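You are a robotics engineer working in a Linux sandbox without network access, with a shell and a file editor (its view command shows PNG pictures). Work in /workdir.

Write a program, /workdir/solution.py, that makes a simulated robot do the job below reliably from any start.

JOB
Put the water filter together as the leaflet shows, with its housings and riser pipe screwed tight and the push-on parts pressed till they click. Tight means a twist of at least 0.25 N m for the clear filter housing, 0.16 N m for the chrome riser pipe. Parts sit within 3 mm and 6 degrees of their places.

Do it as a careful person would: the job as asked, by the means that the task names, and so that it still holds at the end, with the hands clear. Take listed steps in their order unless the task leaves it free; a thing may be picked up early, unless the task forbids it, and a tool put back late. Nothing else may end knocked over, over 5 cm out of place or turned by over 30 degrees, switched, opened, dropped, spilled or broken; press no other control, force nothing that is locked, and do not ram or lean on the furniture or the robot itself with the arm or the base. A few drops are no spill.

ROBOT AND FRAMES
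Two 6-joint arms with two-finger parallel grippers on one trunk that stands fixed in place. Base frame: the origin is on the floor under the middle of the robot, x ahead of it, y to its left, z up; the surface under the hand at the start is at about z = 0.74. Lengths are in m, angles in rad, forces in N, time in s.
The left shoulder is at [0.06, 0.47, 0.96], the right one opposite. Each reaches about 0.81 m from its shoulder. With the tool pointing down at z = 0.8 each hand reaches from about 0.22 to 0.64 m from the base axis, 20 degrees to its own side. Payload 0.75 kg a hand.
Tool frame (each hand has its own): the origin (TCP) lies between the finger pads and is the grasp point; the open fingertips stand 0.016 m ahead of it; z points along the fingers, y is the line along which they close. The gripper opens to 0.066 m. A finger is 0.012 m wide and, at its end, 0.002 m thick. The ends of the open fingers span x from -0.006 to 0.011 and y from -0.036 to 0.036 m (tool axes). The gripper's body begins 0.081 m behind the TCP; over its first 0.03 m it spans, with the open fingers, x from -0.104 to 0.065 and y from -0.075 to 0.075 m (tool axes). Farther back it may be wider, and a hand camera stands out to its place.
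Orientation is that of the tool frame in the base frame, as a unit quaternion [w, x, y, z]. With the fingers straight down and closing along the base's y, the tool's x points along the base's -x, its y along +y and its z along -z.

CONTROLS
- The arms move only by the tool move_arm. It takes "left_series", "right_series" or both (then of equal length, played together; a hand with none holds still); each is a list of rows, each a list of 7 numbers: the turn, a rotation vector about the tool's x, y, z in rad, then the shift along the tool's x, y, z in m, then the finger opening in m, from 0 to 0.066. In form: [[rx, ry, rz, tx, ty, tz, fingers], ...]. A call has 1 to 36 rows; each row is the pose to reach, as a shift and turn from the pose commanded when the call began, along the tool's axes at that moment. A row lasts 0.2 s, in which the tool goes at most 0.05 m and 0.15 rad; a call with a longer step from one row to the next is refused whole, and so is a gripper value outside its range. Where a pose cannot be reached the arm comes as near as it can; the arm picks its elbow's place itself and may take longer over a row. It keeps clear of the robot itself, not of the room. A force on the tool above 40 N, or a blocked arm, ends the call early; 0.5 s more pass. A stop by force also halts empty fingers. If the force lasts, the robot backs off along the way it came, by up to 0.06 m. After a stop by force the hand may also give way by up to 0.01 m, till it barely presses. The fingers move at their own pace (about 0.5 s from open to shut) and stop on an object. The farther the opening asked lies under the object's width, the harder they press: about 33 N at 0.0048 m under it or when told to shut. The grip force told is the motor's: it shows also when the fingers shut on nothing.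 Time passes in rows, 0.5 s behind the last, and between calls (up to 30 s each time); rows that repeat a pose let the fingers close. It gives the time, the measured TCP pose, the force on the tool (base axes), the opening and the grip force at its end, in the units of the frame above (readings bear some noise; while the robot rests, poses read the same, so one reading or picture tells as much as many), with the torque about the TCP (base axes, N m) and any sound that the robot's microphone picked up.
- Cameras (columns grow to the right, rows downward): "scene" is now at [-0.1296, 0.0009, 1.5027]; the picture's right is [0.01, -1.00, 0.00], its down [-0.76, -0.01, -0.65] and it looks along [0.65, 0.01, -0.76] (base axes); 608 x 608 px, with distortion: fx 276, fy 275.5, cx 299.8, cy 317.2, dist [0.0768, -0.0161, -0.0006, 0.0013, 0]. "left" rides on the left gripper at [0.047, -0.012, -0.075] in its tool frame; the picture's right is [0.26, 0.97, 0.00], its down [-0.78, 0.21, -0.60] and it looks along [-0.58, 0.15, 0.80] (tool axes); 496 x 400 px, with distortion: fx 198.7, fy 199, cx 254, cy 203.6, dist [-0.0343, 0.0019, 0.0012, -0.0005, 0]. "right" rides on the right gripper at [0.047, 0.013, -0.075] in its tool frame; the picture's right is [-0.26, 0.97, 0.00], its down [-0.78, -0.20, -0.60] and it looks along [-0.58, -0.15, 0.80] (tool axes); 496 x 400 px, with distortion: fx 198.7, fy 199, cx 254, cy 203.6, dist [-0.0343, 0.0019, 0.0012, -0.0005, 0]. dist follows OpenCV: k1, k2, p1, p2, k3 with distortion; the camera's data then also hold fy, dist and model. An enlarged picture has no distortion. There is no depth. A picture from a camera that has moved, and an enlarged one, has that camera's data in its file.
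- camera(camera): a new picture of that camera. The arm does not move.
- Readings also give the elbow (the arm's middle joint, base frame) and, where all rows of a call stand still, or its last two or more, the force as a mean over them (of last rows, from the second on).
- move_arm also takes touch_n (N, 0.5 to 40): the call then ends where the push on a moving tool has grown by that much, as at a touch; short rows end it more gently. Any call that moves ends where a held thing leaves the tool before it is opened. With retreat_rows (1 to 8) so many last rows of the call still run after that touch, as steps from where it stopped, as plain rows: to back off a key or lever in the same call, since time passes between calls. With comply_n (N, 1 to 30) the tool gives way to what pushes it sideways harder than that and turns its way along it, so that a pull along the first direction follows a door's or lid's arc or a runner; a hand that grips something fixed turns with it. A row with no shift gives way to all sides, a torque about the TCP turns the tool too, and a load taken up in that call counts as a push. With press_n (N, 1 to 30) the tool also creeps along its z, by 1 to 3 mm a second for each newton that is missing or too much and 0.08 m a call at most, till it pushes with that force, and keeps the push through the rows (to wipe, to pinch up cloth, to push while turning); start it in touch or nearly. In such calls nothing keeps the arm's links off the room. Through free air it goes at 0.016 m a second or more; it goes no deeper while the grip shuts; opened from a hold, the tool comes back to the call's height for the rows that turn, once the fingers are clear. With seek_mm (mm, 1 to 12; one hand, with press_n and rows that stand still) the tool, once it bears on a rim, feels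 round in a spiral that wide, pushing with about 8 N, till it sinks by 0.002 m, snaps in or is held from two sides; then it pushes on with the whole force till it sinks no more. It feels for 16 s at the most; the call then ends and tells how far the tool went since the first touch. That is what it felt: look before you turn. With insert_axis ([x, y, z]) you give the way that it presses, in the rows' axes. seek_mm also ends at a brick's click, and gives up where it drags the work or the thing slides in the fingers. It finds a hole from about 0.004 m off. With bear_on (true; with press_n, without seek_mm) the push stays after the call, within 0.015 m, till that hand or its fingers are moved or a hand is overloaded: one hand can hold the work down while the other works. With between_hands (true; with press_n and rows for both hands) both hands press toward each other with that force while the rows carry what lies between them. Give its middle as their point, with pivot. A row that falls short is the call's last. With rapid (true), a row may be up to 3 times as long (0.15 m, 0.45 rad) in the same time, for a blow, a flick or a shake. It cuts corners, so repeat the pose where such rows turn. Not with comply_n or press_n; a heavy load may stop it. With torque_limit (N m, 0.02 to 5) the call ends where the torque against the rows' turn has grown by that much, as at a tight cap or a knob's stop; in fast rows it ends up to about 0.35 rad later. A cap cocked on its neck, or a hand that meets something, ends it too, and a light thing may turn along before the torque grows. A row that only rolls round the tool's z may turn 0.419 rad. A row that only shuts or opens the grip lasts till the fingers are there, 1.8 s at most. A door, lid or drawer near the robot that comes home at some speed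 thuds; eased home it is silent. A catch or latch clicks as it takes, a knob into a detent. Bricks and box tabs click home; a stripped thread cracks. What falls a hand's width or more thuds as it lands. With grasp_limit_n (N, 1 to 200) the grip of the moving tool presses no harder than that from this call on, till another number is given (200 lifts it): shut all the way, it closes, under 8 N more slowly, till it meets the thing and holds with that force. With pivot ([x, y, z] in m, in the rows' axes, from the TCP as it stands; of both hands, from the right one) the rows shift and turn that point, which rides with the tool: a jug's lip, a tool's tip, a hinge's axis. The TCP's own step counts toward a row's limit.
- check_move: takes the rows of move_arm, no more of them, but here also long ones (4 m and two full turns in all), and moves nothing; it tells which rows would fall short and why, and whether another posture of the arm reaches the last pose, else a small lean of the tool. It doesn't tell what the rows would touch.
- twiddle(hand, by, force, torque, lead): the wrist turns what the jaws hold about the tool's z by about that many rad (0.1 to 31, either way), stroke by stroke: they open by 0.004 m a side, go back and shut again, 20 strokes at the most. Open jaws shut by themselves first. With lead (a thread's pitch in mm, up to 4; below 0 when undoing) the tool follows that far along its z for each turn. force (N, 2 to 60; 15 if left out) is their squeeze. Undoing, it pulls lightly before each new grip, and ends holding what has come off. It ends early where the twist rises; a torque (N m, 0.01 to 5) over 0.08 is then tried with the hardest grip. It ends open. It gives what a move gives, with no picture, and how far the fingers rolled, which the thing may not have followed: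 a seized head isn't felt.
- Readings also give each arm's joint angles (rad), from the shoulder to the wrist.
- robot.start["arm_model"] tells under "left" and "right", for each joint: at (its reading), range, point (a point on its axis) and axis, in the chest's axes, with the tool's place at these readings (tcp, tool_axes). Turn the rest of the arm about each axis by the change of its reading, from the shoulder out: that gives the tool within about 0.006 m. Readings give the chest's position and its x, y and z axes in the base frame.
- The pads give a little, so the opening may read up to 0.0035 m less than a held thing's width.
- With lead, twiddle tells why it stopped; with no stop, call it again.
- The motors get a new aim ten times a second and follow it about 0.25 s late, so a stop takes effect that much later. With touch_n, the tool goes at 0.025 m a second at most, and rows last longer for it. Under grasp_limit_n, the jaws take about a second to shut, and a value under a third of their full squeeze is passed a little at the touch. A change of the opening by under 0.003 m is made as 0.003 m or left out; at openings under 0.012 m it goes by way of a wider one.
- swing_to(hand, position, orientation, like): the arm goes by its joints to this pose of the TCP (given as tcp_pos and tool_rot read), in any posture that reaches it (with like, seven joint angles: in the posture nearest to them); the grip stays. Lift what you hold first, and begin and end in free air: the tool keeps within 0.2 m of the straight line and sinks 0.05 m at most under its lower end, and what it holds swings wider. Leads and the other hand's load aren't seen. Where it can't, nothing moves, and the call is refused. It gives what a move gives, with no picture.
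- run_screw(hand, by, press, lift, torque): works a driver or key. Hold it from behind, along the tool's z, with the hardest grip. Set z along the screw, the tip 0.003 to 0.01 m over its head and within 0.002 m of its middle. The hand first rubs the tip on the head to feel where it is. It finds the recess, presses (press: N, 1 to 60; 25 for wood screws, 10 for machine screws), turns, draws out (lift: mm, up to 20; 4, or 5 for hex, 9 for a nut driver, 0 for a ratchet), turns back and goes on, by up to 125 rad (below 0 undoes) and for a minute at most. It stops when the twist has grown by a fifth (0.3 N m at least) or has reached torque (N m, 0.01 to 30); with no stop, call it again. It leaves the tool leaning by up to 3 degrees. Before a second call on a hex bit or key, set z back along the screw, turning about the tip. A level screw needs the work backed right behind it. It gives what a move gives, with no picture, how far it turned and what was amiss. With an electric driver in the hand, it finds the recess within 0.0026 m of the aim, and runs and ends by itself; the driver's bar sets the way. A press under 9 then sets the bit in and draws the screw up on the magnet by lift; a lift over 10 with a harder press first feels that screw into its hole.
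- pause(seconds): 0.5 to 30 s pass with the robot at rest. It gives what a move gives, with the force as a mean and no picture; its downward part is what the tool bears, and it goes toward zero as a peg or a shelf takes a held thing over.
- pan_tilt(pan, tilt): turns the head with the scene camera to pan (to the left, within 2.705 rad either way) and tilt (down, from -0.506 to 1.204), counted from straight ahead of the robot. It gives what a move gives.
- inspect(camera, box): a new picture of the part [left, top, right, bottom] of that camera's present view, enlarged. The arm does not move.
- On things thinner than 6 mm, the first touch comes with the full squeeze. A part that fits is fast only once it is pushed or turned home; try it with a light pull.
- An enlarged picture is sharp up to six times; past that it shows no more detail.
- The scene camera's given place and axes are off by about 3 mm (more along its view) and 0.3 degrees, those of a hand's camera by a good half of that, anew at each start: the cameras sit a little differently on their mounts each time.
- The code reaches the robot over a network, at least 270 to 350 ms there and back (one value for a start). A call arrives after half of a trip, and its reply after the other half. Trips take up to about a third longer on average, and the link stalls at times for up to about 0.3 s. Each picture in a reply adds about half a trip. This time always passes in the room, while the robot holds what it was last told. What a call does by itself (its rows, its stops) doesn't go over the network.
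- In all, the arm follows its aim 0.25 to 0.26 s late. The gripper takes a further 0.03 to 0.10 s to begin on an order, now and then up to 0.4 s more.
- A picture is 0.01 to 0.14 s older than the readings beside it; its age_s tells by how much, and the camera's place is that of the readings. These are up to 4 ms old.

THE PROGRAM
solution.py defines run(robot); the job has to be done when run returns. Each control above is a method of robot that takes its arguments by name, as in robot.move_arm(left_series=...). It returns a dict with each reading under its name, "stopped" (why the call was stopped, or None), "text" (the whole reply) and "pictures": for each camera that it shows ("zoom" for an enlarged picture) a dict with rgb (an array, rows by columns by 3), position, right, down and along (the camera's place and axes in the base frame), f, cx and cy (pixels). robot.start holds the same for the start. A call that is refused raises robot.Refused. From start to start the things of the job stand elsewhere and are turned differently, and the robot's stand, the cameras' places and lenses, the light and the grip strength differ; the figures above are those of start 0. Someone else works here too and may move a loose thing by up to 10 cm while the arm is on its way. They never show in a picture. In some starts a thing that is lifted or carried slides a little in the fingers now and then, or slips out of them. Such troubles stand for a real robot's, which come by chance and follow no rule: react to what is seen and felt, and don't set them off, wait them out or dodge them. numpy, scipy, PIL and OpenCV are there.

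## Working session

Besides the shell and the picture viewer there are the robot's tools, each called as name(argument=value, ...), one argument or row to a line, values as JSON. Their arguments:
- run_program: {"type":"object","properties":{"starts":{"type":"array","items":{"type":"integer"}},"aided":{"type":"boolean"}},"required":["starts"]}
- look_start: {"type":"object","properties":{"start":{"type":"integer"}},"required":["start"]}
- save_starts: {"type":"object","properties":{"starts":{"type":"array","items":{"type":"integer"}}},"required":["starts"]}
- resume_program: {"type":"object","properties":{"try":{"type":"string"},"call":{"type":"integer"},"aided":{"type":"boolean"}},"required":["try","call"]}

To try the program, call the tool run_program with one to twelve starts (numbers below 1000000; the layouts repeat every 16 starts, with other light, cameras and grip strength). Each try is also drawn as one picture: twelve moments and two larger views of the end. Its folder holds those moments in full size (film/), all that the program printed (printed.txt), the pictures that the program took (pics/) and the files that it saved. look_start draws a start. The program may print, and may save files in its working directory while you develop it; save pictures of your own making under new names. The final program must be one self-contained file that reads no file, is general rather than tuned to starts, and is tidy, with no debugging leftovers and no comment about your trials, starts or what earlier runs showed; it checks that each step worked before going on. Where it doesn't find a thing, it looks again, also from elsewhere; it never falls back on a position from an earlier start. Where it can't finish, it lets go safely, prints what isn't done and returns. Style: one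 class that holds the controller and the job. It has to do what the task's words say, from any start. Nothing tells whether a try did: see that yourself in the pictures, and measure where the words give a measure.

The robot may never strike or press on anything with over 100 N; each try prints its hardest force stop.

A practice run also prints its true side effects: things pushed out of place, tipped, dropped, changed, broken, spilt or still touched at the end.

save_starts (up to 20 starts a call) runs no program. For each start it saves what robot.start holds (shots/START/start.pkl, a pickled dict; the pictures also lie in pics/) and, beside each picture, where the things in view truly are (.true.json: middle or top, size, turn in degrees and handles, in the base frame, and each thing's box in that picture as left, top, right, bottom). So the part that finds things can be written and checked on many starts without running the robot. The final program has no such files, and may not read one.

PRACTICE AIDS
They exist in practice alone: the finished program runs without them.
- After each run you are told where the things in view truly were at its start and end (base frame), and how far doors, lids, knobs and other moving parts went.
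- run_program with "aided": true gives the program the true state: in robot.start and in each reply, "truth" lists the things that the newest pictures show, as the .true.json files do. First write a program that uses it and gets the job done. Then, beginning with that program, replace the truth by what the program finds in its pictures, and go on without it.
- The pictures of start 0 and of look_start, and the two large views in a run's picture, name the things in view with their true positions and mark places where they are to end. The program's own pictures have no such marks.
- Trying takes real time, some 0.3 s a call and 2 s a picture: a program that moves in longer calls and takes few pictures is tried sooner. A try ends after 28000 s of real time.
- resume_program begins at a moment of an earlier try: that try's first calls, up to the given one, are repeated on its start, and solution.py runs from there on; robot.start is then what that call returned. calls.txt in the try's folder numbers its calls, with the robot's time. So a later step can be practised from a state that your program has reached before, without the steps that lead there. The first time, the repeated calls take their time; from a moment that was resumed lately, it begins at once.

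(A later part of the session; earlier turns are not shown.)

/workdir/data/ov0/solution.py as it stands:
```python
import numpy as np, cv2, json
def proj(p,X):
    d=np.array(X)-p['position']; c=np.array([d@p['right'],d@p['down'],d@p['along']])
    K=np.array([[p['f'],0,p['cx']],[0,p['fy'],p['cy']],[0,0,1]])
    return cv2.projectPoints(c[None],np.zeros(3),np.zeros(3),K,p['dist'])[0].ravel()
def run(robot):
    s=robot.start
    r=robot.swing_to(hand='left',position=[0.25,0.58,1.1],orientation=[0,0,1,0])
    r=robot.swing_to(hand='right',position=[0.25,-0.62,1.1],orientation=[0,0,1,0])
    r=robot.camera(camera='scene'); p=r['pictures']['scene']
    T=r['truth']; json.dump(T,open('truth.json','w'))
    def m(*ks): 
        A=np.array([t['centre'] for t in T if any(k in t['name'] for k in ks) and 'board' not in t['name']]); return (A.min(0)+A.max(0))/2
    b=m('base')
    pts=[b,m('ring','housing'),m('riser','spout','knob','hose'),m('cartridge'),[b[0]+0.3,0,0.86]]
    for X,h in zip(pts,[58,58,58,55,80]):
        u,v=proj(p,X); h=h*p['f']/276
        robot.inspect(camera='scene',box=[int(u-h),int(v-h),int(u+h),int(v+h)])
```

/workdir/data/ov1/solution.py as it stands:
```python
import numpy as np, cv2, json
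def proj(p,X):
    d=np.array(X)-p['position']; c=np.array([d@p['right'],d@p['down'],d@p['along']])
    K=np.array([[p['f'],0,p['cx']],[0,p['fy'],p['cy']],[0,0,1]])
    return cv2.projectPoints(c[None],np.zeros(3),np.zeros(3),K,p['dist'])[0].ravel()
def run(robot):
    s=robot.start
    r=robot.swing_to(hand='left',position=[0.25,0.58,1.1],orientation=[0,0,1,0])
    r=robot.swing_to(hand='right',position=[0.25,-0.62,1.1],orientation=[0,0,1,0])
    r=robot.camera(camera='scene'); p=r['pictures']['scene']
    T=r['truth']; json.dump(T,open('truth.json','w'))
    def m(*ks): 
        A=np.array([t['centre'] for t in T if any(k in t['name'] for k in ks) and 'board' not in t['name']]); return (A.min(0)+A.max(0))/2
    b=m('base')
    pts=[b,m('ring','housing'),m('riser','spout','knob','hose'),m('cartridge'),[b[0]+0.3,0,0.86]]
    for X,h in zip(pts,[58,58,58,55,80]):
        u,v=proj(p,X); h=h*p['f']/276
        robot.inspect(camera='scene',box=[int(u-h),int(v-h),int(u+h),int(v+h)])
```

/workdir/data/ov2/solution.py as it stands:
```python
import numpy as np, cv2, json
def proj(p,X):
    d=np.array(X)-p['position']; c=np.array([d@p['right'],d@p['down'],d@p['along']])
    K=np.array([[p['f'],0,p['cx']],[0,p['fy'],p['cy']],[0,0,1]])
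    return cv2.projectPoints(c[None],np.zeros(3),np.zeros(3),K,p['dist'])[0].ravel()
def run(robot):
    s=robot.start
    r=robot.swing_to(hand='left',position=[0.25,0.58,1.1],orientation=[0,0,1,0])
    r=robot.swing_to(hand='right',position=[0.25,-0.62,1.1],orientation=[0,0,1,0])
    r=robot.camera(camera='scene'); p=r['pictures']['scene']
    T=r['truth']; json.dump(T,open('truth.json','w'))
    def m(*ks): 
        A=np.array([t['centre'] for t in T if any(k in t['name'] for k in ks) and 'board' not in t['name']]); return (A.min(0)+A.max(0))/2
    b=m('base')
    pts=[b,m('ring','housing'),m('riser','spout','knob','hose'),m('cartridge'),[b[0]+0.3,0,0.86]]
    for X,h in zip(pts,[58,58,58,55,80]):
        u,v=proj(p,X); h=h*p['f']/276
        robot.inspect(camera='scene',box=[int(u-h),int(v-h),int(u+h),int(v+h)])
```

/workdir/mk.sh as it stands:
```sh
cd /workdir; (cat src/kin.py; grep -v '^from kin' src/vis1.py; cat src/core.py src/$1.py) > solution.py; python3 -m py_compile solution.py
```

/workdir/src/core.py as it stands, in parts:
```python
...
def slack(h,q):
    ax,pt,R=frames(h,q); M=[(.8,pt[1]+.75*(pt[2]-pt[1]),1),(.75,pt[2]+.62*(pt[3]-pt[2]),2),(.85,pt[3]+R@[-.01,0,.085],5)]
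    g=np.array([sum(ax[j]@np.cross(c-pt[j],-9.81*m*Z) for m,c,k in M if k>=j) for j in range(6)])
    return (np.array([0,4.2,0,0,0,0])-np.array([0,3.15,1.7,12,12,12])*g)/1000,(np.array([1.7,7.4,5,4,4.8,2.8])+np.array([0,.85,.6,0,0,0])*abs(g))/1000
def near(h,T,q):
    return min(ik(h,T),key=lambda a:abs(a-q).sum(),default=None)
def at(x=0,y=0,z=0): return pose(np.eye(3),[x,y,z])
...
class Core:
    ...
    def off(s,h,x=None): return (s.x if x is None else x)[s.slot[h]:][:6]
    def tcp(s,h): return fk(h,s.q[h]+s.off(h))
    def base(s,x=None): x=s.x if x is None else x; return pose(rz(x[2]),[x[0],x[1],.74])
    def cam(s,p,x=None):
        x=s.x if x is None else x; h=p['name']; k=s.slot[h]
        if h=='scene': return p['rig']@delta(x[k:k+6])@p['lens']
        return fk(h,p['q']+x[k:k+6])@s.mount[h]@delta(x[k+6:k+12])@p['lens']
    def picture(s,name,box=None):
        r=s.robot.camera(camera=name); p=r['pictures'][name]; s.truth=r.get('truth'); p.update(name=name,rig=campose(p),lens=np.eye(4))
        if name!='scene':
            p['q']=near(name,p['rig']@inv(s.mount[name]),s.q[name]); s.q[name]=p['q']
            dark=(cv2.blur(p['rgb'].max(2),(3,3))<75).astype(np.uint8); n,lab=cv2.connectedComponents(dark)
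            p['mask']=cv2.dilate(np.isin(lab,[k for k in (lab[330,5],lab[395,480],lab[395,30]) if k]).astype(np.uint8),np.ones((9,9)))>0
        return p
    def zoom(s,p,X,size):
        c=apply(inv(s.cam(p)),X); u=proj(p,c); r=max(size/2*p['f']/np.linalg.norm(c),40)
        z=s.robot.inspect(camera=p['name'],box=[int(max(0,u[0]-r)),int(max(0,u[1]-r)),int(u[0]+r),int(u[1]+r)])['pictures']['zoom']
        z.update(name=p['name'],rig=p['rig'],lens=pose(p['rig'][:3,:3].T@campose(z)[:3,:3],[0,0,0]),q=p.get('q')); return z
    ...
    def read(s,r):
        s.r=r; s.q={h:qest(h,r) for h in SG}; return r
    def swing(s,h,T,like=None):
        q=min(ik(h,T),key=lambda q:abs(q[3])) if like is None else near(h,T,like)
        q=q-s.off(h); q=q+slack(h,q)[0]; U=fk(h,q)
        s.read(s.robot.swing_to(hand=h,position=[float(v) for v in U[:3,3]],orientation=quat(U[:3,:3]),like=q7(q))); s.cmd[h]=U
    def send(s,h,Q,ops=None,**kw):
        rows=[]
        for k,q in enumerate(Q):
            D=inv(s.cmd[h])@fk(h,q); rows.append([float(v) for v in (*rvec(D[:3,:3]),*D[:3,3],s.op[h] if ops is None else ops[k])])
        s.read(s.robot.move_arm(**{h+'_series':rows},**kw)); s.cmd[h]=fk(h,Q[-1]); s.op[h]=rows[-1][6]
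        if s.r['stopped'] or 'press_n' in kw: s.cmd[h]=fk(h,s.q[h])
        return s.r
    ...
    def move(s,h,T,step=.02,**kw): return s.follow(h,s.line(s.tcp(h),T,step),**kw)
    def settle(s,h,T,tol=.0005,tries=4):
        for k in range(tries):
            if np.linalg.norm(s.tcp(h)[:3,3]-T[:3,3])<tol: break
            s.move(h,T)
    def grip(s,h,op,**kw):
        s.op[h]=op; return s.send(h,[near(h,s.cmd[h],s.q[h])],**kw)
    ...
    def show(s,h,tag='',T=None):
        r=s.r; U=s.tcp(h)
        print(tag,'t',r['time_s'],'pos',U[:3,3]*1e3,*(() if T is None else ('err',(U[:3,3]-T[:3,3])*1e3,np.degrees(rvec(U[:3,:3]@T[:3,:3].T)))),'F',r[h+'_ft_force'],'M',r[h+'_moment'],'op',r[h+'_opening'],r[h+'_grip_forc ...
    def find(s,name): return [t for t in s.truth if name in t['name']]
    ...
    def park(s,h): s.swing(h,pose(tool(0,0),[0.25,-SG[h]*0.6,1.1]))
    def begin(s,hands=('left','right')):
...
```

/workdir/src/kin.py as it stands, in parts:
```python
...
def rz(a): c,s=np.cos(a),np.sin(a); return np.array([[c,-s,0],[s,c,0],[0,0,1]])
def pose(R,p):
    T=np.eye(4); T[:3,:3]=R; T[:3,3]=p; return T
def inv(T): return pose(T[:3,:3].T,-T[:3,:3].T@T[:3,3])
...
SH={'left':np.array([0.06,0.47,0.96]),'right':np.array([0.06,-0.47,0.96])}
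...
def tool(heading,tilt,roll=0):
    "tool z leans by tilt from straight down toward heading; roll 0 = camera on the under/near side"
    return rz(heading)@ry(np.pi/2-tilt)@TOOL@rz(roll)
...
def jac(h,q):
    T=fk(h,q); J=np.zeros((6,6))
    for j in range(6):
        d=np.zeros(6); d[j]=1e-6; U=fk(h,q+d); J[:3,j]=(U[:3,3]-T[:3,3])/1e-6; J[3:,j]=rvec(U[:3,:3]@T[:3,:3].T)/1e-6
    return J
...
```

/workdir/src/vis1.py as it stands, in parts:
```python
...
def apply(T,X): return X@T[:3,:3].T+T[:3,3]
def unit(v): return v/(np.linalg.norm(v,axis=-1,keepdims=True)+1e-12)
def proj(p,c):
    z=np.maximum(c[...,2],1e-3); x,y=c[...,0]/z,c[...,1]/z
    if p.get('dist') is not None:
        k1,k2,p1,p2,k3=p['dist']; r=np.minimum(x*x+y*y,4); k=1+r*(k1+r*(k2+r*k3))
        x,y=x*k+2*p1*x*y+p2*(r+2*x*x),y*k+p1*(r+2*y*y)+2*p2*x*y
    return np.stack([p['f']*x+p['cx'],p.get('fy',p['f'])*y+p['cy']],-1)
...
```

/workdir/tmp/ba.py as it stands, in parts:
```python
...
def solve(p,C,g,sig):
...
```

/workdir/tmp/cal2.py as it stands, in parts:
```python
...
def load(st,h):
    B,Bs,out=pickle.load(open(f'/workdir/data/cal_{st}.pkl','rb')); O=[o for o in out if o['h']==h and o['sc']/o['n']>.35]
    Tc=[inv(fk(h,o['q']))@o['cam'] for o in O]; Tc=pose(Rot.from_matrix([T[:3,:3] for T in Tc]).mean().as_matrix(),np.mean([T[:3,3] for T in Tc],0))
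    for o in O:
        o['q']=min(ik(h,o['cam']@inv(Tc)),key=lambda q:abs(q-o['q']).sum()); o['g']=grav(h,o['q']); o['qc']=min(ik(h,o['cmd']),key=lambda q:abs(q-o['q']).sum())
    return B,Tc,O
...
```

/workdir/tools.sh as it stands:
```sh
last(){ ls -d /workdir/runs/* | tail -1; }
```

```bash
cd /workdir; . tools.sh; tail -n +7 $(last)/printed.txt | sed 's/stops so far[^|]*//' | paste -sd' ' | sed 's/ \(f[0-9]* t\|grip t\|sight\)/\n\1/g; s/  */ /g' | cut -c1-330
```

```text
sight scene 0.64 264 chi 1.4 e [-2.2 -7.5 -5.7 5.3 2.6 -4.8] base [429.5 75. ] -167.53
grip t 33.8 pos [352.7 58. 789. ] err [-0.6 -0.2 0. ] [-0.2 0.1 -0.2] F [-1.9, 1.7, 5.0] M [-0.09, -0.25, -0.02] op 0.0414 33.2 [ 0.6 -0.8 0. ] [ 0.6 -0.8 0. ]
f3 t 35.4 pos [352.9 57.9 789.1] err [-0.5 -0.3 0.1] [-0.2 0. -0.2] F [-6.6, 7.6, 1.4] M [-0.42, -0.06, 0.06] op 0.0414 32.5 c-q [-2.5 12.5 -9.2 -2. -0.5 -4.6] tau*10 [ 4.7 6. 27.6 3.7 16.1 0.7] truth [([0.436, 0.074, 0.764], -168.0, 0)]
f6 t 37.5 pos [352.8 57.9 789.2] err [-0.5 -0.2 0.2] [-0.1 0.1 -0.2] F [-7.7, 10.5, 0.2] M [-0.31, -0.26, 0.03] op 0.0414 32.8 c-q [ -2.7 10.2 -11.2 -1.8 -6.9 -4.7] tau*10 [ 1.1 17. 41. 0.3 22. 0.3] truth [([0.436, 0.074, 0.764], -168.0, 0)]
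f9 t 39.6 pos [352.9 58. 789.2] err [-0.4 -0.1 0.2] [-0.1 0. -0.2] F [-9.1, 11.8, 0.9] M [-0.08, -0.01, 0.05] op 0.0414 32.7 c-q [ -3.1 8. -13.9 -0.8 -12. -5.1] tau*10 [ 2.9 19.9 49. 1.7 29. 0.5] truth [([0.436, 0.074, 0.764], -168.0, 0)]
f12 t 41.7 pos [353. 57.9 789.1] err [-0.4 -0.2 0.1] [-0. 0.1 -0.2] F [-10.2, 12.5, 2.7] M [0.1, 0.22, 0.06] op 0.0414 32.9 c-q [ -3.2 5.3 -15.6 -0.9 -18. -5. ] tau*10 [ 5.4 15.5 51.2 3.4 34.1 0.6] truth [([0.436, 0.074, 0.764], -168.0, 0)]
f15 t 43.8 pos [353.1 57.7 789.1] err [-0.2 -0.5 0.1] [-0.1 0.1 -0.1] F [-12.6, 16.3, 2.4] M [0.07, -0.01, 0.07] op 0.0416 32.6 c-q [ -3.1 2.6 -17.3 -2. -23.2 -6.1] tau*10 [ 4.1 23.1 66.2 1.6 41.5 0.7] truth [([0.436, 0.074, 0.764], -168.0, 0)]
f18 t 45.9 pos [353.7 55.8 788.9] err [ 0.4 -2.3 -0.1] [-0.5 -0.1 0.1] F [-9.4, 11.4, 0.5] M [0.41, 0.29, 0.15] op 0.0416 32.4 c-q [ -3.9 -0.4 -19.1 -3.6 -20. -9.2] tau*10 [ 4.4 27.4 55.2 2.7 34.4 1.5] truth [([0.436, 0.073, 0.764], -167.0, 0)]
f21 t 48.0 pos [353.9 55.5 789.1] err [ 0.6 -2.7 0.1] [-0.6 -0.1 0.1] F [-9.4, 12.8, -2.5] M [0.46, 0.26, 0.1] op 0.0416 32.6 c-q [ -4. -2.6 -21.3 -4.7 -24. -8.8] tau*10 [ 0.8 45. 67.5 0.6 37.2 1. ] truth [([0.437, 0.072, 0.764], -167.0, 0)]
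f24 t 50.1 pos [354.5 53.4 789.3] err [ 1.2 -4.7 0.3] [-0.9 -0.5 0.3] F [-10.8, 14.2, -6.9] M [0.33, 0.39, 0.22] op 0.0416 33.1 c-q [ -6.5 -5.5 -21.8 -2.2 -22.4 -15.2] tau*10 [ 1.4 70.7 85.8 3.3 41.1 2.3] truth [([0.437, 0.071, 0.764], -167.0, 0)]
f27 t 52.2 pos [355.6 50.9 789.6] err [ 2.3 -7.2 0.6] [-1.5 -0.7 0.3] F [-7.7, 7.5, -3.4] M [0.37, 0.28, 0.09] op 0.0416 33.0 c-q [ -7.3 -8.4 -22. -5.1 -17.9 -14.7] tau*10 [ 9.6 40.1 50.7 4. 26.1 0.9] truth [([0.438, 0.069, 0.764], -166.0, 0)]
f30 t 54.4 pos [356.3 49. 790.3] err [ 2.9 -9.1 1.3] [-1.9 -1. 0.2] F [-5.7, 5.2, -6.0] M [0.6, 0.39, 0.09] op 0.0416 32.9 c-q [ -8.9 -9.9 -23.4 -5.3 -16.2 -13.1] tau*10 [ 8. 51.1 49.7 3. 22.9 0.9] truth [([0.438, 0.068, 0.764], -165.0, 0)]
f33 t 56.5 pos [357.7 45. 792.1] err [ 4.3 -13.1 3.1] [-2.6 -1.5 -0.2] F [-7.7, 7.2, -12.0] M [0.32, 0.37, 0.07] op 0.0416 33.0 c-q [-11.9 -12.2 -19.2 -5. -12.8 -9.7] tau*10 [10.9 84.7 73.5 5. 27. 0.8] truth [([0.44, 0.065, 0.764], -164.0, 0)]
f36 t 58.6 pos [358.5 43.9 792.3] err [ 5.2 -14.2 3.3] [-2.9 -1.7 -0.4] F [-5.9, 4.9, -9.0] M [0.4, 0.44, 0.08] op 0.0416 33.5 c-q [-12.8 -14.7 -20.2 -5.5 -13.2 -4.8] tau*10 [10.1 65.4 56.4 4.9 22. 0.9] truth [([0.44, 0.064, 0.764], -164.0, 0)]
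f39 t 60.7 pos [359.4 42.2 792.8] err [ 6. -16. 3.8] [-3.2 -2.1 -0.4] F [-4.8, 2.9, -10.4] M [0.42, 0.31, 0.03] op 0.0416 33.6 c-q [-14.5 -16.4 -21.9 -3.3 -10.8 -7.9] tau*10 [11.8 68.6 52. 4. 17.3 0.3] truth [([0.441, 0.063, 0.764], -163.0, 0)]
sight scene 0.64 264 chi 0.8 e [-3. 0.2 5. -0.9 2.5 -5.7] base [434.8 64.1] -163.17
grip t 78.3 pos [360.9 41.7 788.4] err [ 0.7 0.2 -0.6] [ 0. 0.2 -0.1] F [1.0, -0.6, 6.2] M [0.52, -0.11, 0.01] op 0.0414 32.9 [-0.8 -0.6 0. ] [0.8 0.6 0. ]
f3 t 79.9 pos [360.8 41.5 788.5] err [ 0.7 0. -0.5] [ 0.1 0.1 -0.1] F [-4.5, 12.9, 1.7] M [-0.45, 0.06, 0.04] op 0.0414 33.1 c-q [29.7 14.6 -5.7 3.3 3.3 2.2] tau*10 [-19.7 10. 36.2 -3.5 22.9 0.5] truth [([0.441, 0.063, 0.764], -163.0, 0)]
f6 t 82.0 pos [360.7 41.2 788.4] err [ 0.6 -0.2 -0.6] [ 0.3 -0.1 -0.1] F [4.9, 6.3, 3.9] M [0.01, 0.21, 0.03] op 0.0414 32.9 c-q [55.9 13.4 -3.6 15.1 1.6 -3.5] tau*10 [-40.7 -15.3 -1.3 -11.8 5.9 0.3] truth [([0.441, 0.063, 0.764], -163.0, 0)]
f9 t 84.2 pos [360.6 41. 788.6] err [ 0.4 -0.5 -0.4] [ 0.4 -0.1 -0.2] F [2.5, 15.4, 0.1] M [-0.44, -0.08, 0.07] op 0.0414 32.6 c-q [84.4 11.8 -0.1 20.3 -2.5 -3.3] tau*10 [-58.1 14.6 33.4 -16.9 18.5 0.8] truth [([0.441, 0.063, 0.764], -163.0, 0)]
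f12 t 86.3 pos [360.4 40.5 788.4] err [ 0.3 -1. -0.6] [ 0.5 -0.1 -0.2] F [12.6, 9.1, 2.9] M [-0.02, 0.38, 0.15] op 0.0414 33.0 c-q [112.3 9.7 3.4 26.2 -5.1 -4. ] tau*10 [-84. -12.8 -4.7 -23.9 2.7 1.6] truth [([0.441, 0.063, 0.764], -163.0, 0)]
f15 t 88.5 pos [360.5 41.6 788.1] err [ 0.4 0.1 -0.9] [ 0.6 -0.1 -0.3] F [-6.4, 9.5, -2.8] M [-0.19, -0.31, -0.06] op 0.0414 32.7 | stopped in row 4 (left hand): the arm was blocked; the commanded pose is now the measured one c-q [141.8 11.2 -0.7 34.4 -3.7 -3.1] tau*10 [-0.1 31. 42.6 -1.6 19.7 -0.6] truth [([0.441, 0.063, 0.764]
```

```bash
cd /workdir
cat > src/exp10.py <<'EOF'
def run(robot):
    s=Core(robot); s.begin(('right',)); h='right'; log=[]
    P=np.array([.33,-.12,1.05]); e=unit(np.array(robot.start['pictures']['scene']['position'])-P)
    for op in (.066,.02):
      s.grip(h,op)
      for hd,tilt in ((1.57,1.5),(1.0,.75),(0.2,1.9)):
        for roll in np.arange(-2.8,2.9,.785):
            if op<.06 and hd!=1.57: continue
            R=tool(hd,tilt,roll); T=pose(R,P+R[:,2]*.07)
            try: s.swing(h,T)
            except Exception as x: print(x); continue
            p=s.picture('scene'); s.read(robot.pause(seconds=.5)); z=s.zoom(p,P,.3); log.append((op,s.tcp(h),s.cam(z),z))
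    pickle.dump(log,open('log.pkl','wb'))
EOF
bash mk.sh exp10
```

```text
(no output)
```

run_program(
  starts=[6],
  aided=true,
)

```text
start 6: the program ran to its end; ended at 134 s after 119 calls; force stops 0; side effects: none; picture: runs/015_start6/film.png
truly, at the start (base frame, m): white filter base middle [0.372, 0.029, 0.764], turned -112.0 degrees; red seal ring middle [0.299, 0.423, 0.757], turned 88.0 degrees; white sediment cartridge middle [0.485, -0.203, 0.788], turned 96.0 degrees; red seal ring middle [0.297, 0.345, 0.757], turned 88.0 degrees; black carbon cartridge middle [0.583, -0.177, 0.78], turned 4.0 degrees; red seal ring middle [0.294, 0.267, 0.757], turned 88.0 degrees; green mineral cartridge middle [0.508, -0.128, 0.78], turned -63.0 degrees; clear filter housing middle [0.429, 0.419, 0.793], turned 88.0 degrees; clear filter housing middle [0.427, 0.341, 0.793], turned 88.0 degrees; clear filter housing middle [0.424, 0.263, 0.793], turned 88.0 degrees; chrome riser pipe middle [0.328, -0.297, 0.759], turned 53.0 degrees; chrome swivel spout middle [0.383, -0.248, 0.757], turned -38.0 degrees; blue tap knob middle [0.375, -0.395, 0.756], turned 9.0 degrees; orange hose connector middle [0.399, -0.307, 0.757], turned 154.0 degrees; beige cartridge board middle [0.359, -0.293, 0.751], turned -89.0 degrees; green housing board middle [0.367, 0.343, 0.747], turned -92.0 degrees
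truly, at the end (base frame, m): white filter base middle [0.372, 0.029, 0.764], turned -112.0 degrees; red seal ring middle [0.299, 0.423, 0.757], turned 88.0 degrees; white sediment cartridge middle [0.485, -0.203, 0.788], turned 96.0 degrees; red seal ring middle [0.297, 0.345, 0.757], turned 88.0 degrees; black carbon cartridge middle [0.583, -0.177, 0.78], turned 4.0 degrees; red seal ring middle [0.294, 0.267, 0.757], turned 88.0 degrees; green mineral cartridge middle [0.508, -0.128, 0.78], turned -63.0 degrees; clear filter housing middle [0.429, 0.419, 0.793], turned 88.0 degrees; clear filter housing middle [0.427, 0.341, 0.793], turned 88.0 degrees; clear filter housing middle [0.424, 0.263, 0.793], turned 88.0 degrees; chrome riser pipe middle [0.328, -0.297, 0.759], turned 53.0 degrees; chrome swivel spout middle [0.383, -0.248, 0.757], turned -38.0 degrees; blue tap knob middle [0.375, -0.395, 0.756], turned 9.0 degrees; orange hose connector middle [0.399, -0.307, 0.757], turned 154.0 degrees; beige cartridge board middle [0.359, -0.293, 0.751], turned -89.0 degrees
sight scene 0.60 266 chi 1.2 e [ 2.9 -2.2  0.2  4.1  2.7 -6.5] base [368.2  26.1] -111.95
sight right 0.61 211 chi 0.6 e [-7.3  1.7 13.2  3.   0.  -0.3] base [367.1  26. ] -111.97
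sight right 0.62 285 chi 2.3 e [-3.2  0.2  5.4  0.2 -0.1 -0.6] base [367.3  27.6] -112.01
sight right 0.60 203 chi 0.7 e [-0.4  2.1 -3.1  0.1 -0.5 -0.1] base [367.8  28.2] -112.01
sight right 0.63 313 chi 10.4 e [ 7.1  0.8 -4.5 -1.8 -0.2 -1. ] base [368.5  28.3] -111.97
right cal [  0.6   2.6  -7.5 -16.3  42.4   0.3  -1.9   2.9   2.1   0.8   0.6   2.7] sd [4.8 3.1 4.2 3.8 2.1 5.7 1.6 2.6 2.8 0.6 0.5 1.1]
it found no way there; nothing moved
it found no way there; nothing moved
it found no way there; nothing moved
it found no way there; nothing moved
it found no way there; nothing moved
it found no way there; nothing moved
it found no way there; nothing moved
it found no way there; nothing moved
```

```bash
cd /workdir; . tools.sh; cp $(last)/log.pkl data/exp10.pkl; cat > tmp/carve.py <<'EOF'
import sys; sys.path.insert(0,'/workdir/src')
from vis1 import *
import pickle
from PIL import Image
L=pickle.load(open('/workdir/data/exp10.pkl','rb'))
xs=np.arange(-.115,.08,.002); ys=np.arange(-.09,.091,.002); zs=np.arange(-.2,.025,.002)
X=np.stack(np.meshgrid(xs,ys,zs,indexing='ij'),-1).astype(np.float32); ims=[]
for op in (.066,.02):
    miss=np.zeros(X.shape[:3],int)
    for o,T,C,z in L:
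        if o!=op: continue
        m=cv2.dilate((z['rgb'].max(2)<95).astype(np.uint8),np.ones((3,3)))>0; uv=np.round(proj(z,apply(inv(C)@T,X))).astype(int); H,W=m.shape
        ok=(uv[...,0]>=0)&(uv[...,0]<W)&(uv[...,1]>=0)&(uv[...,1]<H); miss+=ok&~m[np.clip(uv[...,1],0,H-1),np.clip(uv[...,0],0,W-1)]
    V=miss<=(1 if op>.06 else 0)
    if op>.06:
        for k in range(len(zs)-1,-1,-4):
            S=V[:,:,k]
            if S.any():
                o='z %4.0f'%(zs[k]*1e3)
                for a,b in ((0,24),(24,40),(40,56),(56,90)):
                    t=S[:,(abs(ys)*1e3>=a)&(abs(ys)*1e3<b)].any(1)
                    o+='  |y|%d-%d: x '%(a,b)+('%4.0f..%3.0f'%(xs[t][0]*1e3,xs[t][-1]*1e3) if t.any() else '    -    ')
                t=S.any(0); print(o,' y %3.0f..%3.0f'%(ys[t][0]*1e3,ys[t][-1]*1e3))
    for ax in (0,1): ims.append(cv2.resize((255-np.clip(V.sum(ax)*5+60*V.any(ax),0,255)).astype(np.uint8).T,None,fx=4,fy=4,interpolation=cv2.INTER_NEAREST))
W=Image.new('RGB',(1600,850),'white'); x=0
for i in ims: W.paste(Image.fromarray(i),(x,0)); x+=i.shape[1]+10
for k in range(4): W.paste(Image.fromarray(L[k*2][3]['rgb']).resize((390,390)),(k*400,460))
W.save('/workdir/tmp/a.png')
EOF
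python3 tmp/carve.py
```

```text
z   16  |y|0-24: x     -      |y|24-40: x   -1..  9  |y|40-56: x     -      |y|56-90: x     -      y -36.. 36
z    8  |y|0-24: x     -      |y|24-40: x   -5.. 11  |y|40-56: x   -3..  7  |y|56-90: x     -      y -40.. 40
z    0  |y|0-24: x     -      |y|24-40: x   -9.. 13  |y|40-56: x   -7.. 13  |y|56-90: x     -      y -44.. 44
z   -8  |y|0-24: x     -      |y|24-40: x  -15.. 17  |y|40-56: x  -13.. 15  |y|56-90: x     -      y -48.. 50
z  -16  |y|0-24: x     -      |y|24-40: x  -17.. 17  |y|40-56: x  -17.. 19  |y|56-90: x     -      y -54.. 54
z  -24  |y|0-24: x     -      |y|24-40: x  -21.. 19  |y|40-56: x  -21.. 21  |y|56-90: x  -11.. 13  y -58.. 58
z  -32  |y|0-24: x     -      |y|24-40: x  -19.. 21  |y|40-56: x  -25.. 23  |y|56-90: x  -19.. 19  y -62.. 60
z  -40  |y|0-24: x     -      |y|24-40: x  -21.. 25  |y|40-56: x  -29.. 29  |y|56-90: x  -25.. 25  y -62.. 62
z  -48  |y|0-24: x     -      |y|24-40: x  -25.. 29  |y|40-56: x  -29.. 29  |y|56-90: x  -27.. 27  y -62.. 62
z  -56  |y|0-24: x  -23.. 25  |y|24-40: x  -23.. 21  |y|40-56: x  -27.. 29  |y|56-90: x  -25.. 25  y -64.. 64
z  -64  |y|0-24: x  -39.. 31  |y|24-40: x  -17.. 19  |y|40-56: x  -25.. 29  |y|56-90: x  -21.. 23  y -68.. 68
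z  -72  |y|0-24: x  -39.. 57  |y|24-40: x  -29.. 47  |y|40-56: x  -27.. 25  |y|56-90: x  -23.. 23  y -76.. 76
z  -80  |y|0-24: x  -39.. 63  |y|24-40: x  -25.. 55  |y|40-56: x  -27.. 25  |y|56-90: x  -23.. 21  y -78.. 78
z  -88  |y|0-24: x  -41.. 55  |y|24-40: x  -35.. 31  |y|40-56: x  -31.. 27  |y|56-90: x  -27.. 25  y -76.. 76
z  -96  |y|0-24: x -107.. 29  |y|24-40: x  -33.. 27  |y|40-56: x  -29.. 23  |y|56-90: x  -27.. 21  y -74.. 74
z -104  |y|0-24: x -111.. 19  |y|24-40: x -103.. 17  |y|40-56: x   11.. 13  |y|56-90: x     -      y -36.. 42
z -112  |y|0-24: x -113.. 17  |y|24-40: x -107..-13  |y|40-56: x     -      |y|56-90: x     -      y -26.. 34
z -120  |y|0-24: x -107.. 15  |y|24-40: x -101..-13  |y|40-56: x     -      |y|56-90: x     -      y -28.. 32
z -128  |y|0-24: x  -93.. 19  |y|24-40: x  -85..-75  |y|40-56: x     -      |y|56-90: x     -      y -24.. 26
z -136  |y|0-24: x  -15.. 15  |y|24-40: x     -      |y|40-56: x     -      |y|56-90: x     -      y -16.. 16
z -144  |y|0-24: x  -29.. 27  |y|24-40: x   -5.. -3  |y|40-56: x     -      |y|56-90: x     -      y -26.. 22
z -152  |y|0-24: x  -27.. 27  |y|24-40: x  -13.. -1  |y|40-56: x     -      |y|56-90: x     -      y -28.. 16
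z -160  |y|0-24: x  -21.. 19  |y|24-40: x   -3.. -1  |y|40-56: x     -      |y|56-90: x     -      y -28.. 18
z -168  |y|0-24: x  -15.. 15  |y|24-40: x     -      |y|40-56: x     -      |y|56-90: x     -      y -16.. 16
z -176  |y|0-24: x  -19.. 17  |y|24-40: x     -      |y|40-56: x     -      |y|56-90: x     -      y -20.. 18
z -184  |y|0-24: x  -23.. 23  |y|24-40: x     -      |y|40-56: x     -      |y|56-90: x     -      y -22.. 22
z -192  |y|0-24: x  -23.. 23  |y|24-40: x     -      |y|40-56: x     -      |y|56-90: x     -      y -24.. 22
z -200  |y|0-24: x  -27.. 27  |y|24-40: x   -9..  9  |y|40-56: x     -      |y|56-90: x     -      y -26.. 26
```

View /workdir/tmp/a.png

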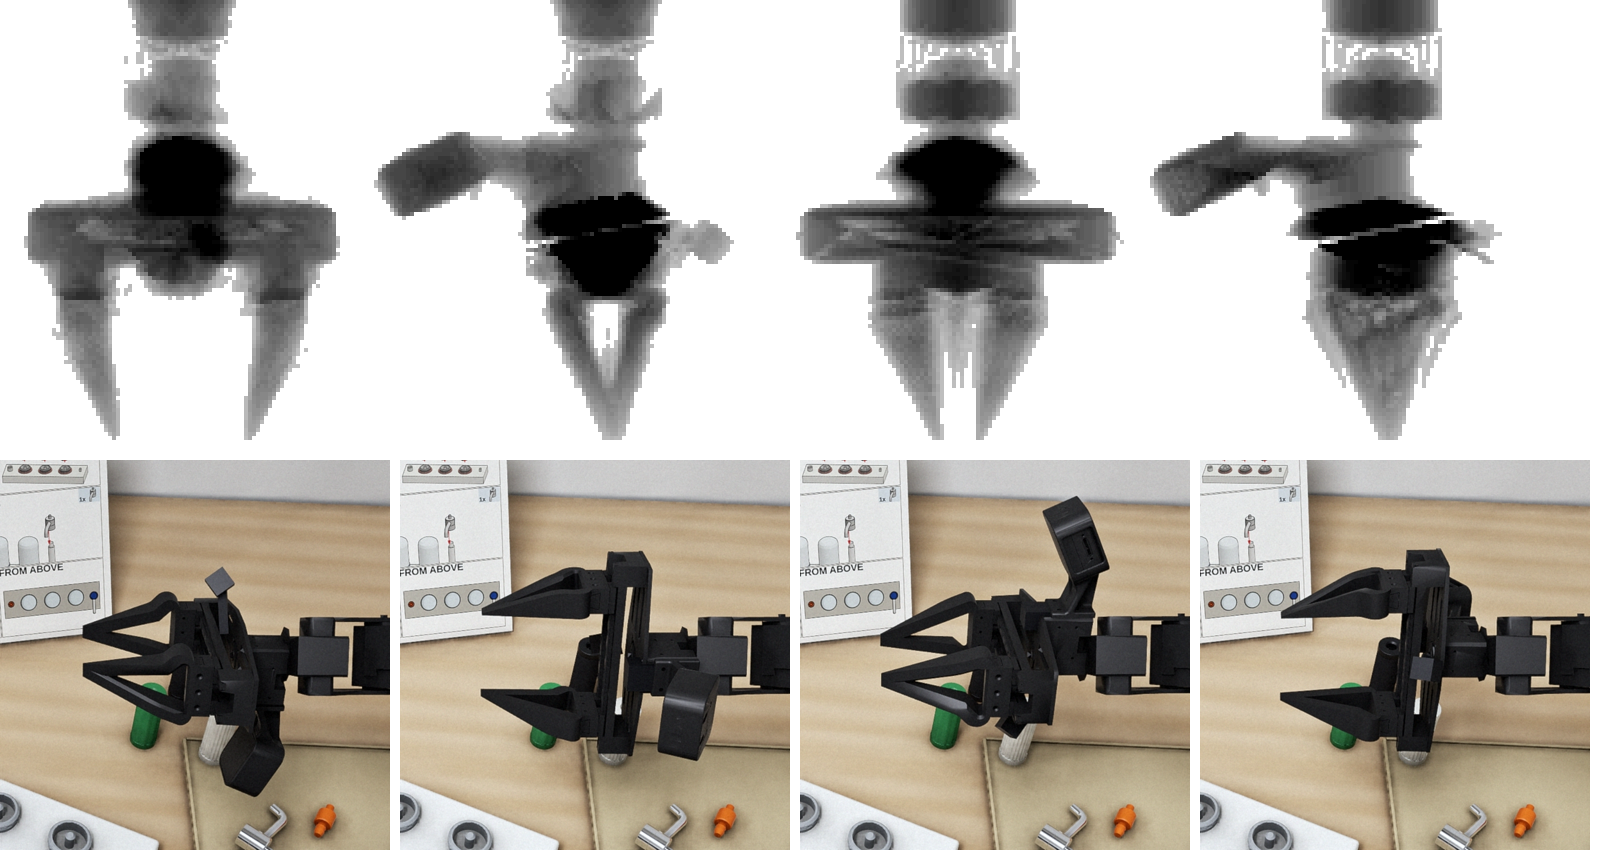

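```bash
cd /workdir
cat > src/t1.py <<'EOF'
K=np.array([72,255,380,100,130,10])
class Test(Core):
    def where(s,name,X=None,look=True):
        if look: s.picture('scene')
        L=s.find(name); b=[t for t in s.first if 'base' in t['name']][0]
        C=[np.array(t['centre'])+np.r_[s.x[:2]-b['centre'][:2],0] for t in L]
        if not C: print('not seen',name); return X
        k=0 if X is None else int(np.argmin([np.linalg.norm(c-X) for c in C])); s.tilt=(L[k]['tilt'],L[k]['yaw']); return C[k]
    def head(s,h,P): return np.arctan2(*(P-SH[h])[1::-1])
    def snap(s,h,X,size=.12):
        p=s.picture(h); t=s.truth; z=s.zoom(s.picture('scene'),X,size); s.truth=s.truth+[a for a in t if a['name'] not in [b['name'] for b in s.truth]]; s.shots.append((p['rgb'],z['rgb']))
    def rel(s,name,X,tag=''):
        C=s.where(name,X,False); print('   ',tag,name,'rel',(C-X)*1e3,s.tilt)
    def pick(s,h,T,op,wide=.066,**kw):
        s.swing(h,at(z=.1)@T); s.move(h,at(z=.02)@T,op=wide); s.settle(h,at(z=.02)@T,.001); s.move(h,T); s.grip(h,op,**kw); s.show(h,'grip',T)
    def press(s,h,T,f,n=4,hold=2):
        q=near(h,T,s.q[h]+s.off(h))-s.off(h); c,w=slack(h,q); J=jac(h,q); side=np.clip(np.linalg.solve(J,[0,0,-1,0,0,0])*3,-1,1)
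        qc=q+c+s.bias[h]+side*w+J[:3].T@(-f*Z)/K; q0=near(h,s.cmd[h],q)
        return s.send(h,[q0+(qc-q0)*min(k/n,1) for k in range(1,n+hold+1)])
    def save(s):
        from PIL import Image
        W=Image.new('RGB',(1800,400*((len(s.shots)+1)//2)))
        for k,(a,b) in enumerate(s.shots): W.paste(Image.fromarray(a),(k%2*900,k//2*400)); W.paste(Image.fromarray(b).resize((400,400)),(k%2*900+496,k//2*400))
        W.save('shots.png')
EOF
cat > src/exp11b.py <<'EOF'
def run(robot):
    s=Test(robot); s.shots=[]; s.begin(); h='left'
    try:
        S=apply(s.base(),np.array([-.078,0,0]))
        X=s.where('ring',np.array([.29,.27,.757])); R=tool(s.head(h,X),.35); T=pose(R,X+R[:,1]*.0245-R@[.008,0,.016]-.003*Z)
        s.pick(h,T,0,.02); G=inv(T)@at(*X); s.move(h,at(z=.05)@T); s.snap(h,X+.05*Z); s.rel('ring',(s.tcp(h)@G)[:3,3],'held')
        D=rz(s.head(h,S)-s.head(h,X)); U=pose(D,S+.048*Z)@inv(G)
        s.swing(h,at(z=.06)@U); s.move(h,at(z=.012)@U); s.settle(h,at(z=.012)@U); s.snap(h,S+.05*Z); s.rel('ring',S,'hover'); s.move(h,U); s.show(h,'down',U)
        s.grip(h,.012); s.show(h,'open',U); s.move(h,at(z=.05)@U); s.snap(h,S+.05*Z); s.rel('ring',S,'placed')
        # second ring by its diameter, light grip
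        S2=apply(s.base(),np.array([0.,0,0])); X=s.where('ring',np.array([.29,.345,.757])); R=tool(s.head(h,X),.35); T=pose(R,X-R@[.004,0,.012])
        s.pick(h,T,0,grasp_limit_n=4); G=inv(T)@at(*X); s.move(h,at(z=.05)@T); s.show(h,'up'); s.snap(h,X+.05*Z); s.rel('ring',(s.tcp(h)@G)[:3,3],'held')
        D=rz(s.head(h,S2)-s.head(h,X)); U=pose(D,S2+.037*Z)@inv(G)
        s.swing(h,at(z=.06)@U); s.move(h,at(z=.02)@U); s.settle(h,at(z=.02)@U); s.snap(h,S2+.05*Z); s.rel('ring',S2,'hover'); s.move(h,U,step=.004); s.show(h,'down',U); s.snap(h,S2+.05*Z); s.rel('ring',S2,'down')
        s.grip(h,.066,grasp_limit_n=200); s.move(h,at(z=.05)@U); s.park(h); s.where('ring'); s.rel('ring',S2,'placed')
        h='right'; X=s.where('white sed'); R=tool(s.head(h,X),.7); T=pose(R,X+.022*Z)
        s.pick(h,T,0); G=inv(s.tcp(h))@at(*(X-.04*Z)); s.move(h,at(z=.08)@T); s.snap(h,X+.08*Z); s.rel('white sed',(s.tcp(h)@G)[:3,3]+.04*Z,'held')
        U=pose(rz(s.head(h,S)-s.head(h,X)),S+.03*Z)@inv(G); s.move(h,at(z=.07)@U); s.move(h,at(z=.028)@U); s.settle(h,at(z=.028)@U); s.snap(h,S+.06*Z); s.rel('white sed',S+.07*Z,'hover')
        s.move(h,U,step=.004,learn=False); s.show(h,'down',U); s.snap(h,S+.06*Z); s.rel('white sed',S+.07*Z,'down')
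        for f in (5,10,15,20,25): s.press(h,U,f); s.show(h,'f%d'%f,U); s.picture(h); s.rel('white sed',S+.07*Z)
        s.press(h,s.tcp(h),0); s.grip(h,.066); s.move(h,at(z=.08)@U); s.snap(h,S+.06*Z); s.rel('white sed',S+.07*Z,'end'); s.park(h)
    finally: s.save()
EOF
cat src/t1.py src/exp11b.py > src/exp11.py; bash mk.sh exp11
```

```text
(no output)
```

run_program(
  starts=[6],
  aided=true,
)

```text
start 6: the program ran to its end; ended at 144 s after 108 calls; force stops 1, the hardest at 40 N; side effects: none; picture: runs/016_start6/film.png
truly, at the start (base frame, m): white filter base middle [0.372, 0.029, 0.764], turned -112.0 degrees; red seal ring middle [0.299, 0.423, 0.757], turned 88.0 degrees; white sediment cartridge middle [0.485, -0.203, 0.788], turned 96.0 degrees; red seal ring middle [0.297, 0.345, 0.757], turned 88.0 degrees; black carbon cartridge middle [0.583, -0.177, 0.78], turned 4.0 degrees; red seal ring middle [0.294, 0.267, 0.757], turned 88.0 degrees; green mineral cartridge middle [0.508, -0.128, 0.78], turned -63.0 degrees; clear filter housing middle [0.429, 0.419, 0.793], turned 88.0 degrees; clear filter housing middle [0.427, 0.341, 0.793], turned 88.0 degrees; clear filter housing middle [0.424, 0.263, 0.793], turned 88.0 degrees; chrome riser pipe middle [0.328, -0.297, 0.759], turned 53.0 degrees; chrome swivel spout middle [0.383, -0.248, 0.757], turned -38.0 degrees; blue tap knob middle [0.375, -0.395, 0.756], turned 9.0 degrees; orange hose connector middle [0.399, -0.307, 0.757], turned 154.0 degrees; beige cartridge board middle [0.359, -0.293, 0.751], turned -89.0 degrees; green housing board middle [0.367, 0.343, 0.747], turned -92.0 degrees
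truly, at the end (base frame, m): white filter base middle [0.372, 0.029, 0.764], turned -112.0 degrees; red seal ring middle [0.3, 0.424, 0.757], turned 88.0 degrees; white sediment cartridge middle [0.401, 0.102, 0.81], turned 124.0 degrees; red seal ring middle [0.372, 0.029, 0.772], turned 70.0 degrees; black carbon cartridge middle [0.583, -0.177, 0.78], turned 4.0 degrees; red seal ring middle [0.401, 0.102, 0.772], turned 91.0 degrees; green mineral cartridge middle [0.508, -0.128, 0.78], turned -63.0 degrees; clear filter housing middle [0.431, 0.419, 0.793], turned 88.0 degrees; clear filter housing middle [0.428, 0.341, 0.793], turned 88.0 degrees; clear filter housing middle [0.425, 0.264, 0.793], turned 88.0 degrees; chrome riser pipe middle [0.328, -0.297, 0.759], turned 90.0 degrees; chrome swivel spout middle [0.383, -0.248, 0.757], turned -38.0 degrees; blue tap knob middle [0.375, -0.395, 0.756], turned 9.0 degrees; orange hose connector middle [0.397, -0.31, 0.757], turned -119.0 degrees
2  0.2] [-0.1  0.2 -0.1] F [1.5, -1.0, 3.4] M [0.18, 0.18, -0.04] op 0.0041 32.9 
open t 63.2 pos [416.6 115.7 802.4] err [-0.7  0.5 -0.4] [-0.2  0.2 -0. ] F [0.5, -0.8, 3.0] M [0.13, 0.17, -0.02] op 0.0118 0.1 
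    placed ring rel [-0.2  0.7 32. ] (0, 91.0)
grip t 78.2 pos [293.8 345.6 772.2] err [0.4 0.6 2.6] [-0.3 -0.3 -0. ] F [-1.0, 1.0, 1.0] M [-0.1, -0.12, -0.07] op 0.0255 4.7 stops so far: 1, the hardest at 40 N
up t 79.6 pos [295.3 343.8 822. ] F [-0.1, 0.5, -7.2] M [-0.07, -0.17, -0.06] op 0.0255 4.9 stops so far: 1, the hardest at 40 N
    held ring rel [ 3.  -2.4 -3.1] (1, 96.0)
    hover ring rel [ 2. -3. 54.] (1, 68.0)
down t 90.7 pos [369.7  26.8 796.6] err [ 1.2 -1.4  6.9] [-0.5 -0.1  0.5] F [-3.8, 5.7, 13.1] M [0.32, 0.22, 0.04] op 0.0507 12.8 stops so far: 1, the hardest at 40 N
    down ring rel [ 3. -3. 41.] (19, 68.0)
    placed ring rel [ 0.  0. 32.] (0, 70.0)
grip t 106.5 pos [ 482.1 -205.7  809.7] err [ 0.4 -1.5 -0.3] [-0.  -0.2 -0. ] F [1.1, -0.3, 4.1] M [-0.19, 0.2, 0.07] op 0.0278 32.7 stops so far: 1, the hardest at 40 N
    held white sed rel [ 0.8  0.4 -0. ] (1, 95.0)
    hover white sed rel [-0.2 -1.3 26. ] (1, 123.0)
down t 120.2 pos [399.7  99.  832.7] err [ 0.8 -0.   1. ] [-0.1 -0.  -0.1] F [0.5, 0.4, 3.8] M [-0.21, 0.17, 0.01] op 0.0278 33.3 stops so far: 1, the hardest at 40 N
    down white sed rel [-0.2 -1.3  1. ] (1, 123.0)
f5 t 123.7 pos [399.7  99.3 831.8] err [0.8 0.2 0.1] [ 0.1 -0.   0.3] F [0.3, 0.8, 9.1] M [-0.39, 0.05, 0.03] op 0.0278 33.5 stops so far: 1, the hardest at 40 N
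     white sed rel [-0.2 -0.3  0. ] (1, 123.0)
f10 t 126.2 pos [399.2  99.9 831.6] err [ 0.3  0.9 -0.1] [ 0.1 -0.2  0.1] F [-1.1, 1.2, 13.7] M [-0.38, -0.04, 0.05] op 0.0278 32.6 stops so far: 1, the hardest at 40 N
     white sed rel [-0.2 -0.3  0. ] (0, 123.0)
f15 t 128.7 pos [398.9 100.  831.3] err [ 0.   1.  -0.4] [ 0.1 -0.1  0. ] F [-1.4, -4.8, 17.5] M [0.1, -0.06, 0.0] op 0.0278 33.1 stops so far: 1, the hardest at 40 N
     white sed rel [-0.2 -0.3  0. ] (0, 123.0)
f20 t 131.2 pos [398.9 100.1 831.1] err [ 0.   1.  -0.6] [0.2 0.  0.1] F [0.0, -0.2, 24.7] M [-0.35, 0.29, -0.03] op 0.0278 32.7 stops so far: 1, the hardest at 40 N
     white sed rel [-0.2 -0.3  0. ] (0, 123.0)
f25 t 133.8 pos [398.9 100.  830.6] err [-0.   1.  -1.1] [0.1 0.  0.1] F [-2.0, -3.0, 26.5] M [-0.15, 0.17, -0.08] op 0.0278 33.2 stops so far: 1, the hardest at 40 N
     white sed rel [-0.2 -0.3  0. ] (0, 123.0)
    end white sed rel [-0.2  0.7  0. ] (0, 124.0)
```

```bash
cd /workdir; . tools.sh; sed -n 12,17p $(last)/printed.txt | cut -c1-260; grep -i -c click $(last)/printed.txt; cp $(last)/shots.png tmp/a.png
```

```text
grip t 48.2 pos [307.2 282.7 771.1] err [-1.3 -0.1 -0.7] [ 0.6 -0.1 -0.3] F [-5.4, 2.9, 12.1] M [0.03, -0.01, 0.06] op 0.0041 33.2 
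    held ring rel [ 1.5 -1.4 -0.7] (2, 96.0)
    hover ring rel [ 1.8 -3.3 60. ] (2, 90.0)
down t 62.0 pos [416.6 115.4 802.9] err [-0.7  0.2  0.2] [-0.1  0.2 -0.1] F [1.5, -1.0, 3.4] M [0.18, 0.18, -0.04] op 0.0041 32.9 
open t 63.2 pos [416.6 115.7 802.4] err [-0.7  0.5 -0.4] [-0.2  0.2 -0. ] F [0.5, -0.8, 3.0] M [0.13, 0.17, -0.02] op 0.0118 0.1 
    placed ring rel [-0.2  0.7 32. ] (0, 91.0)
0
```

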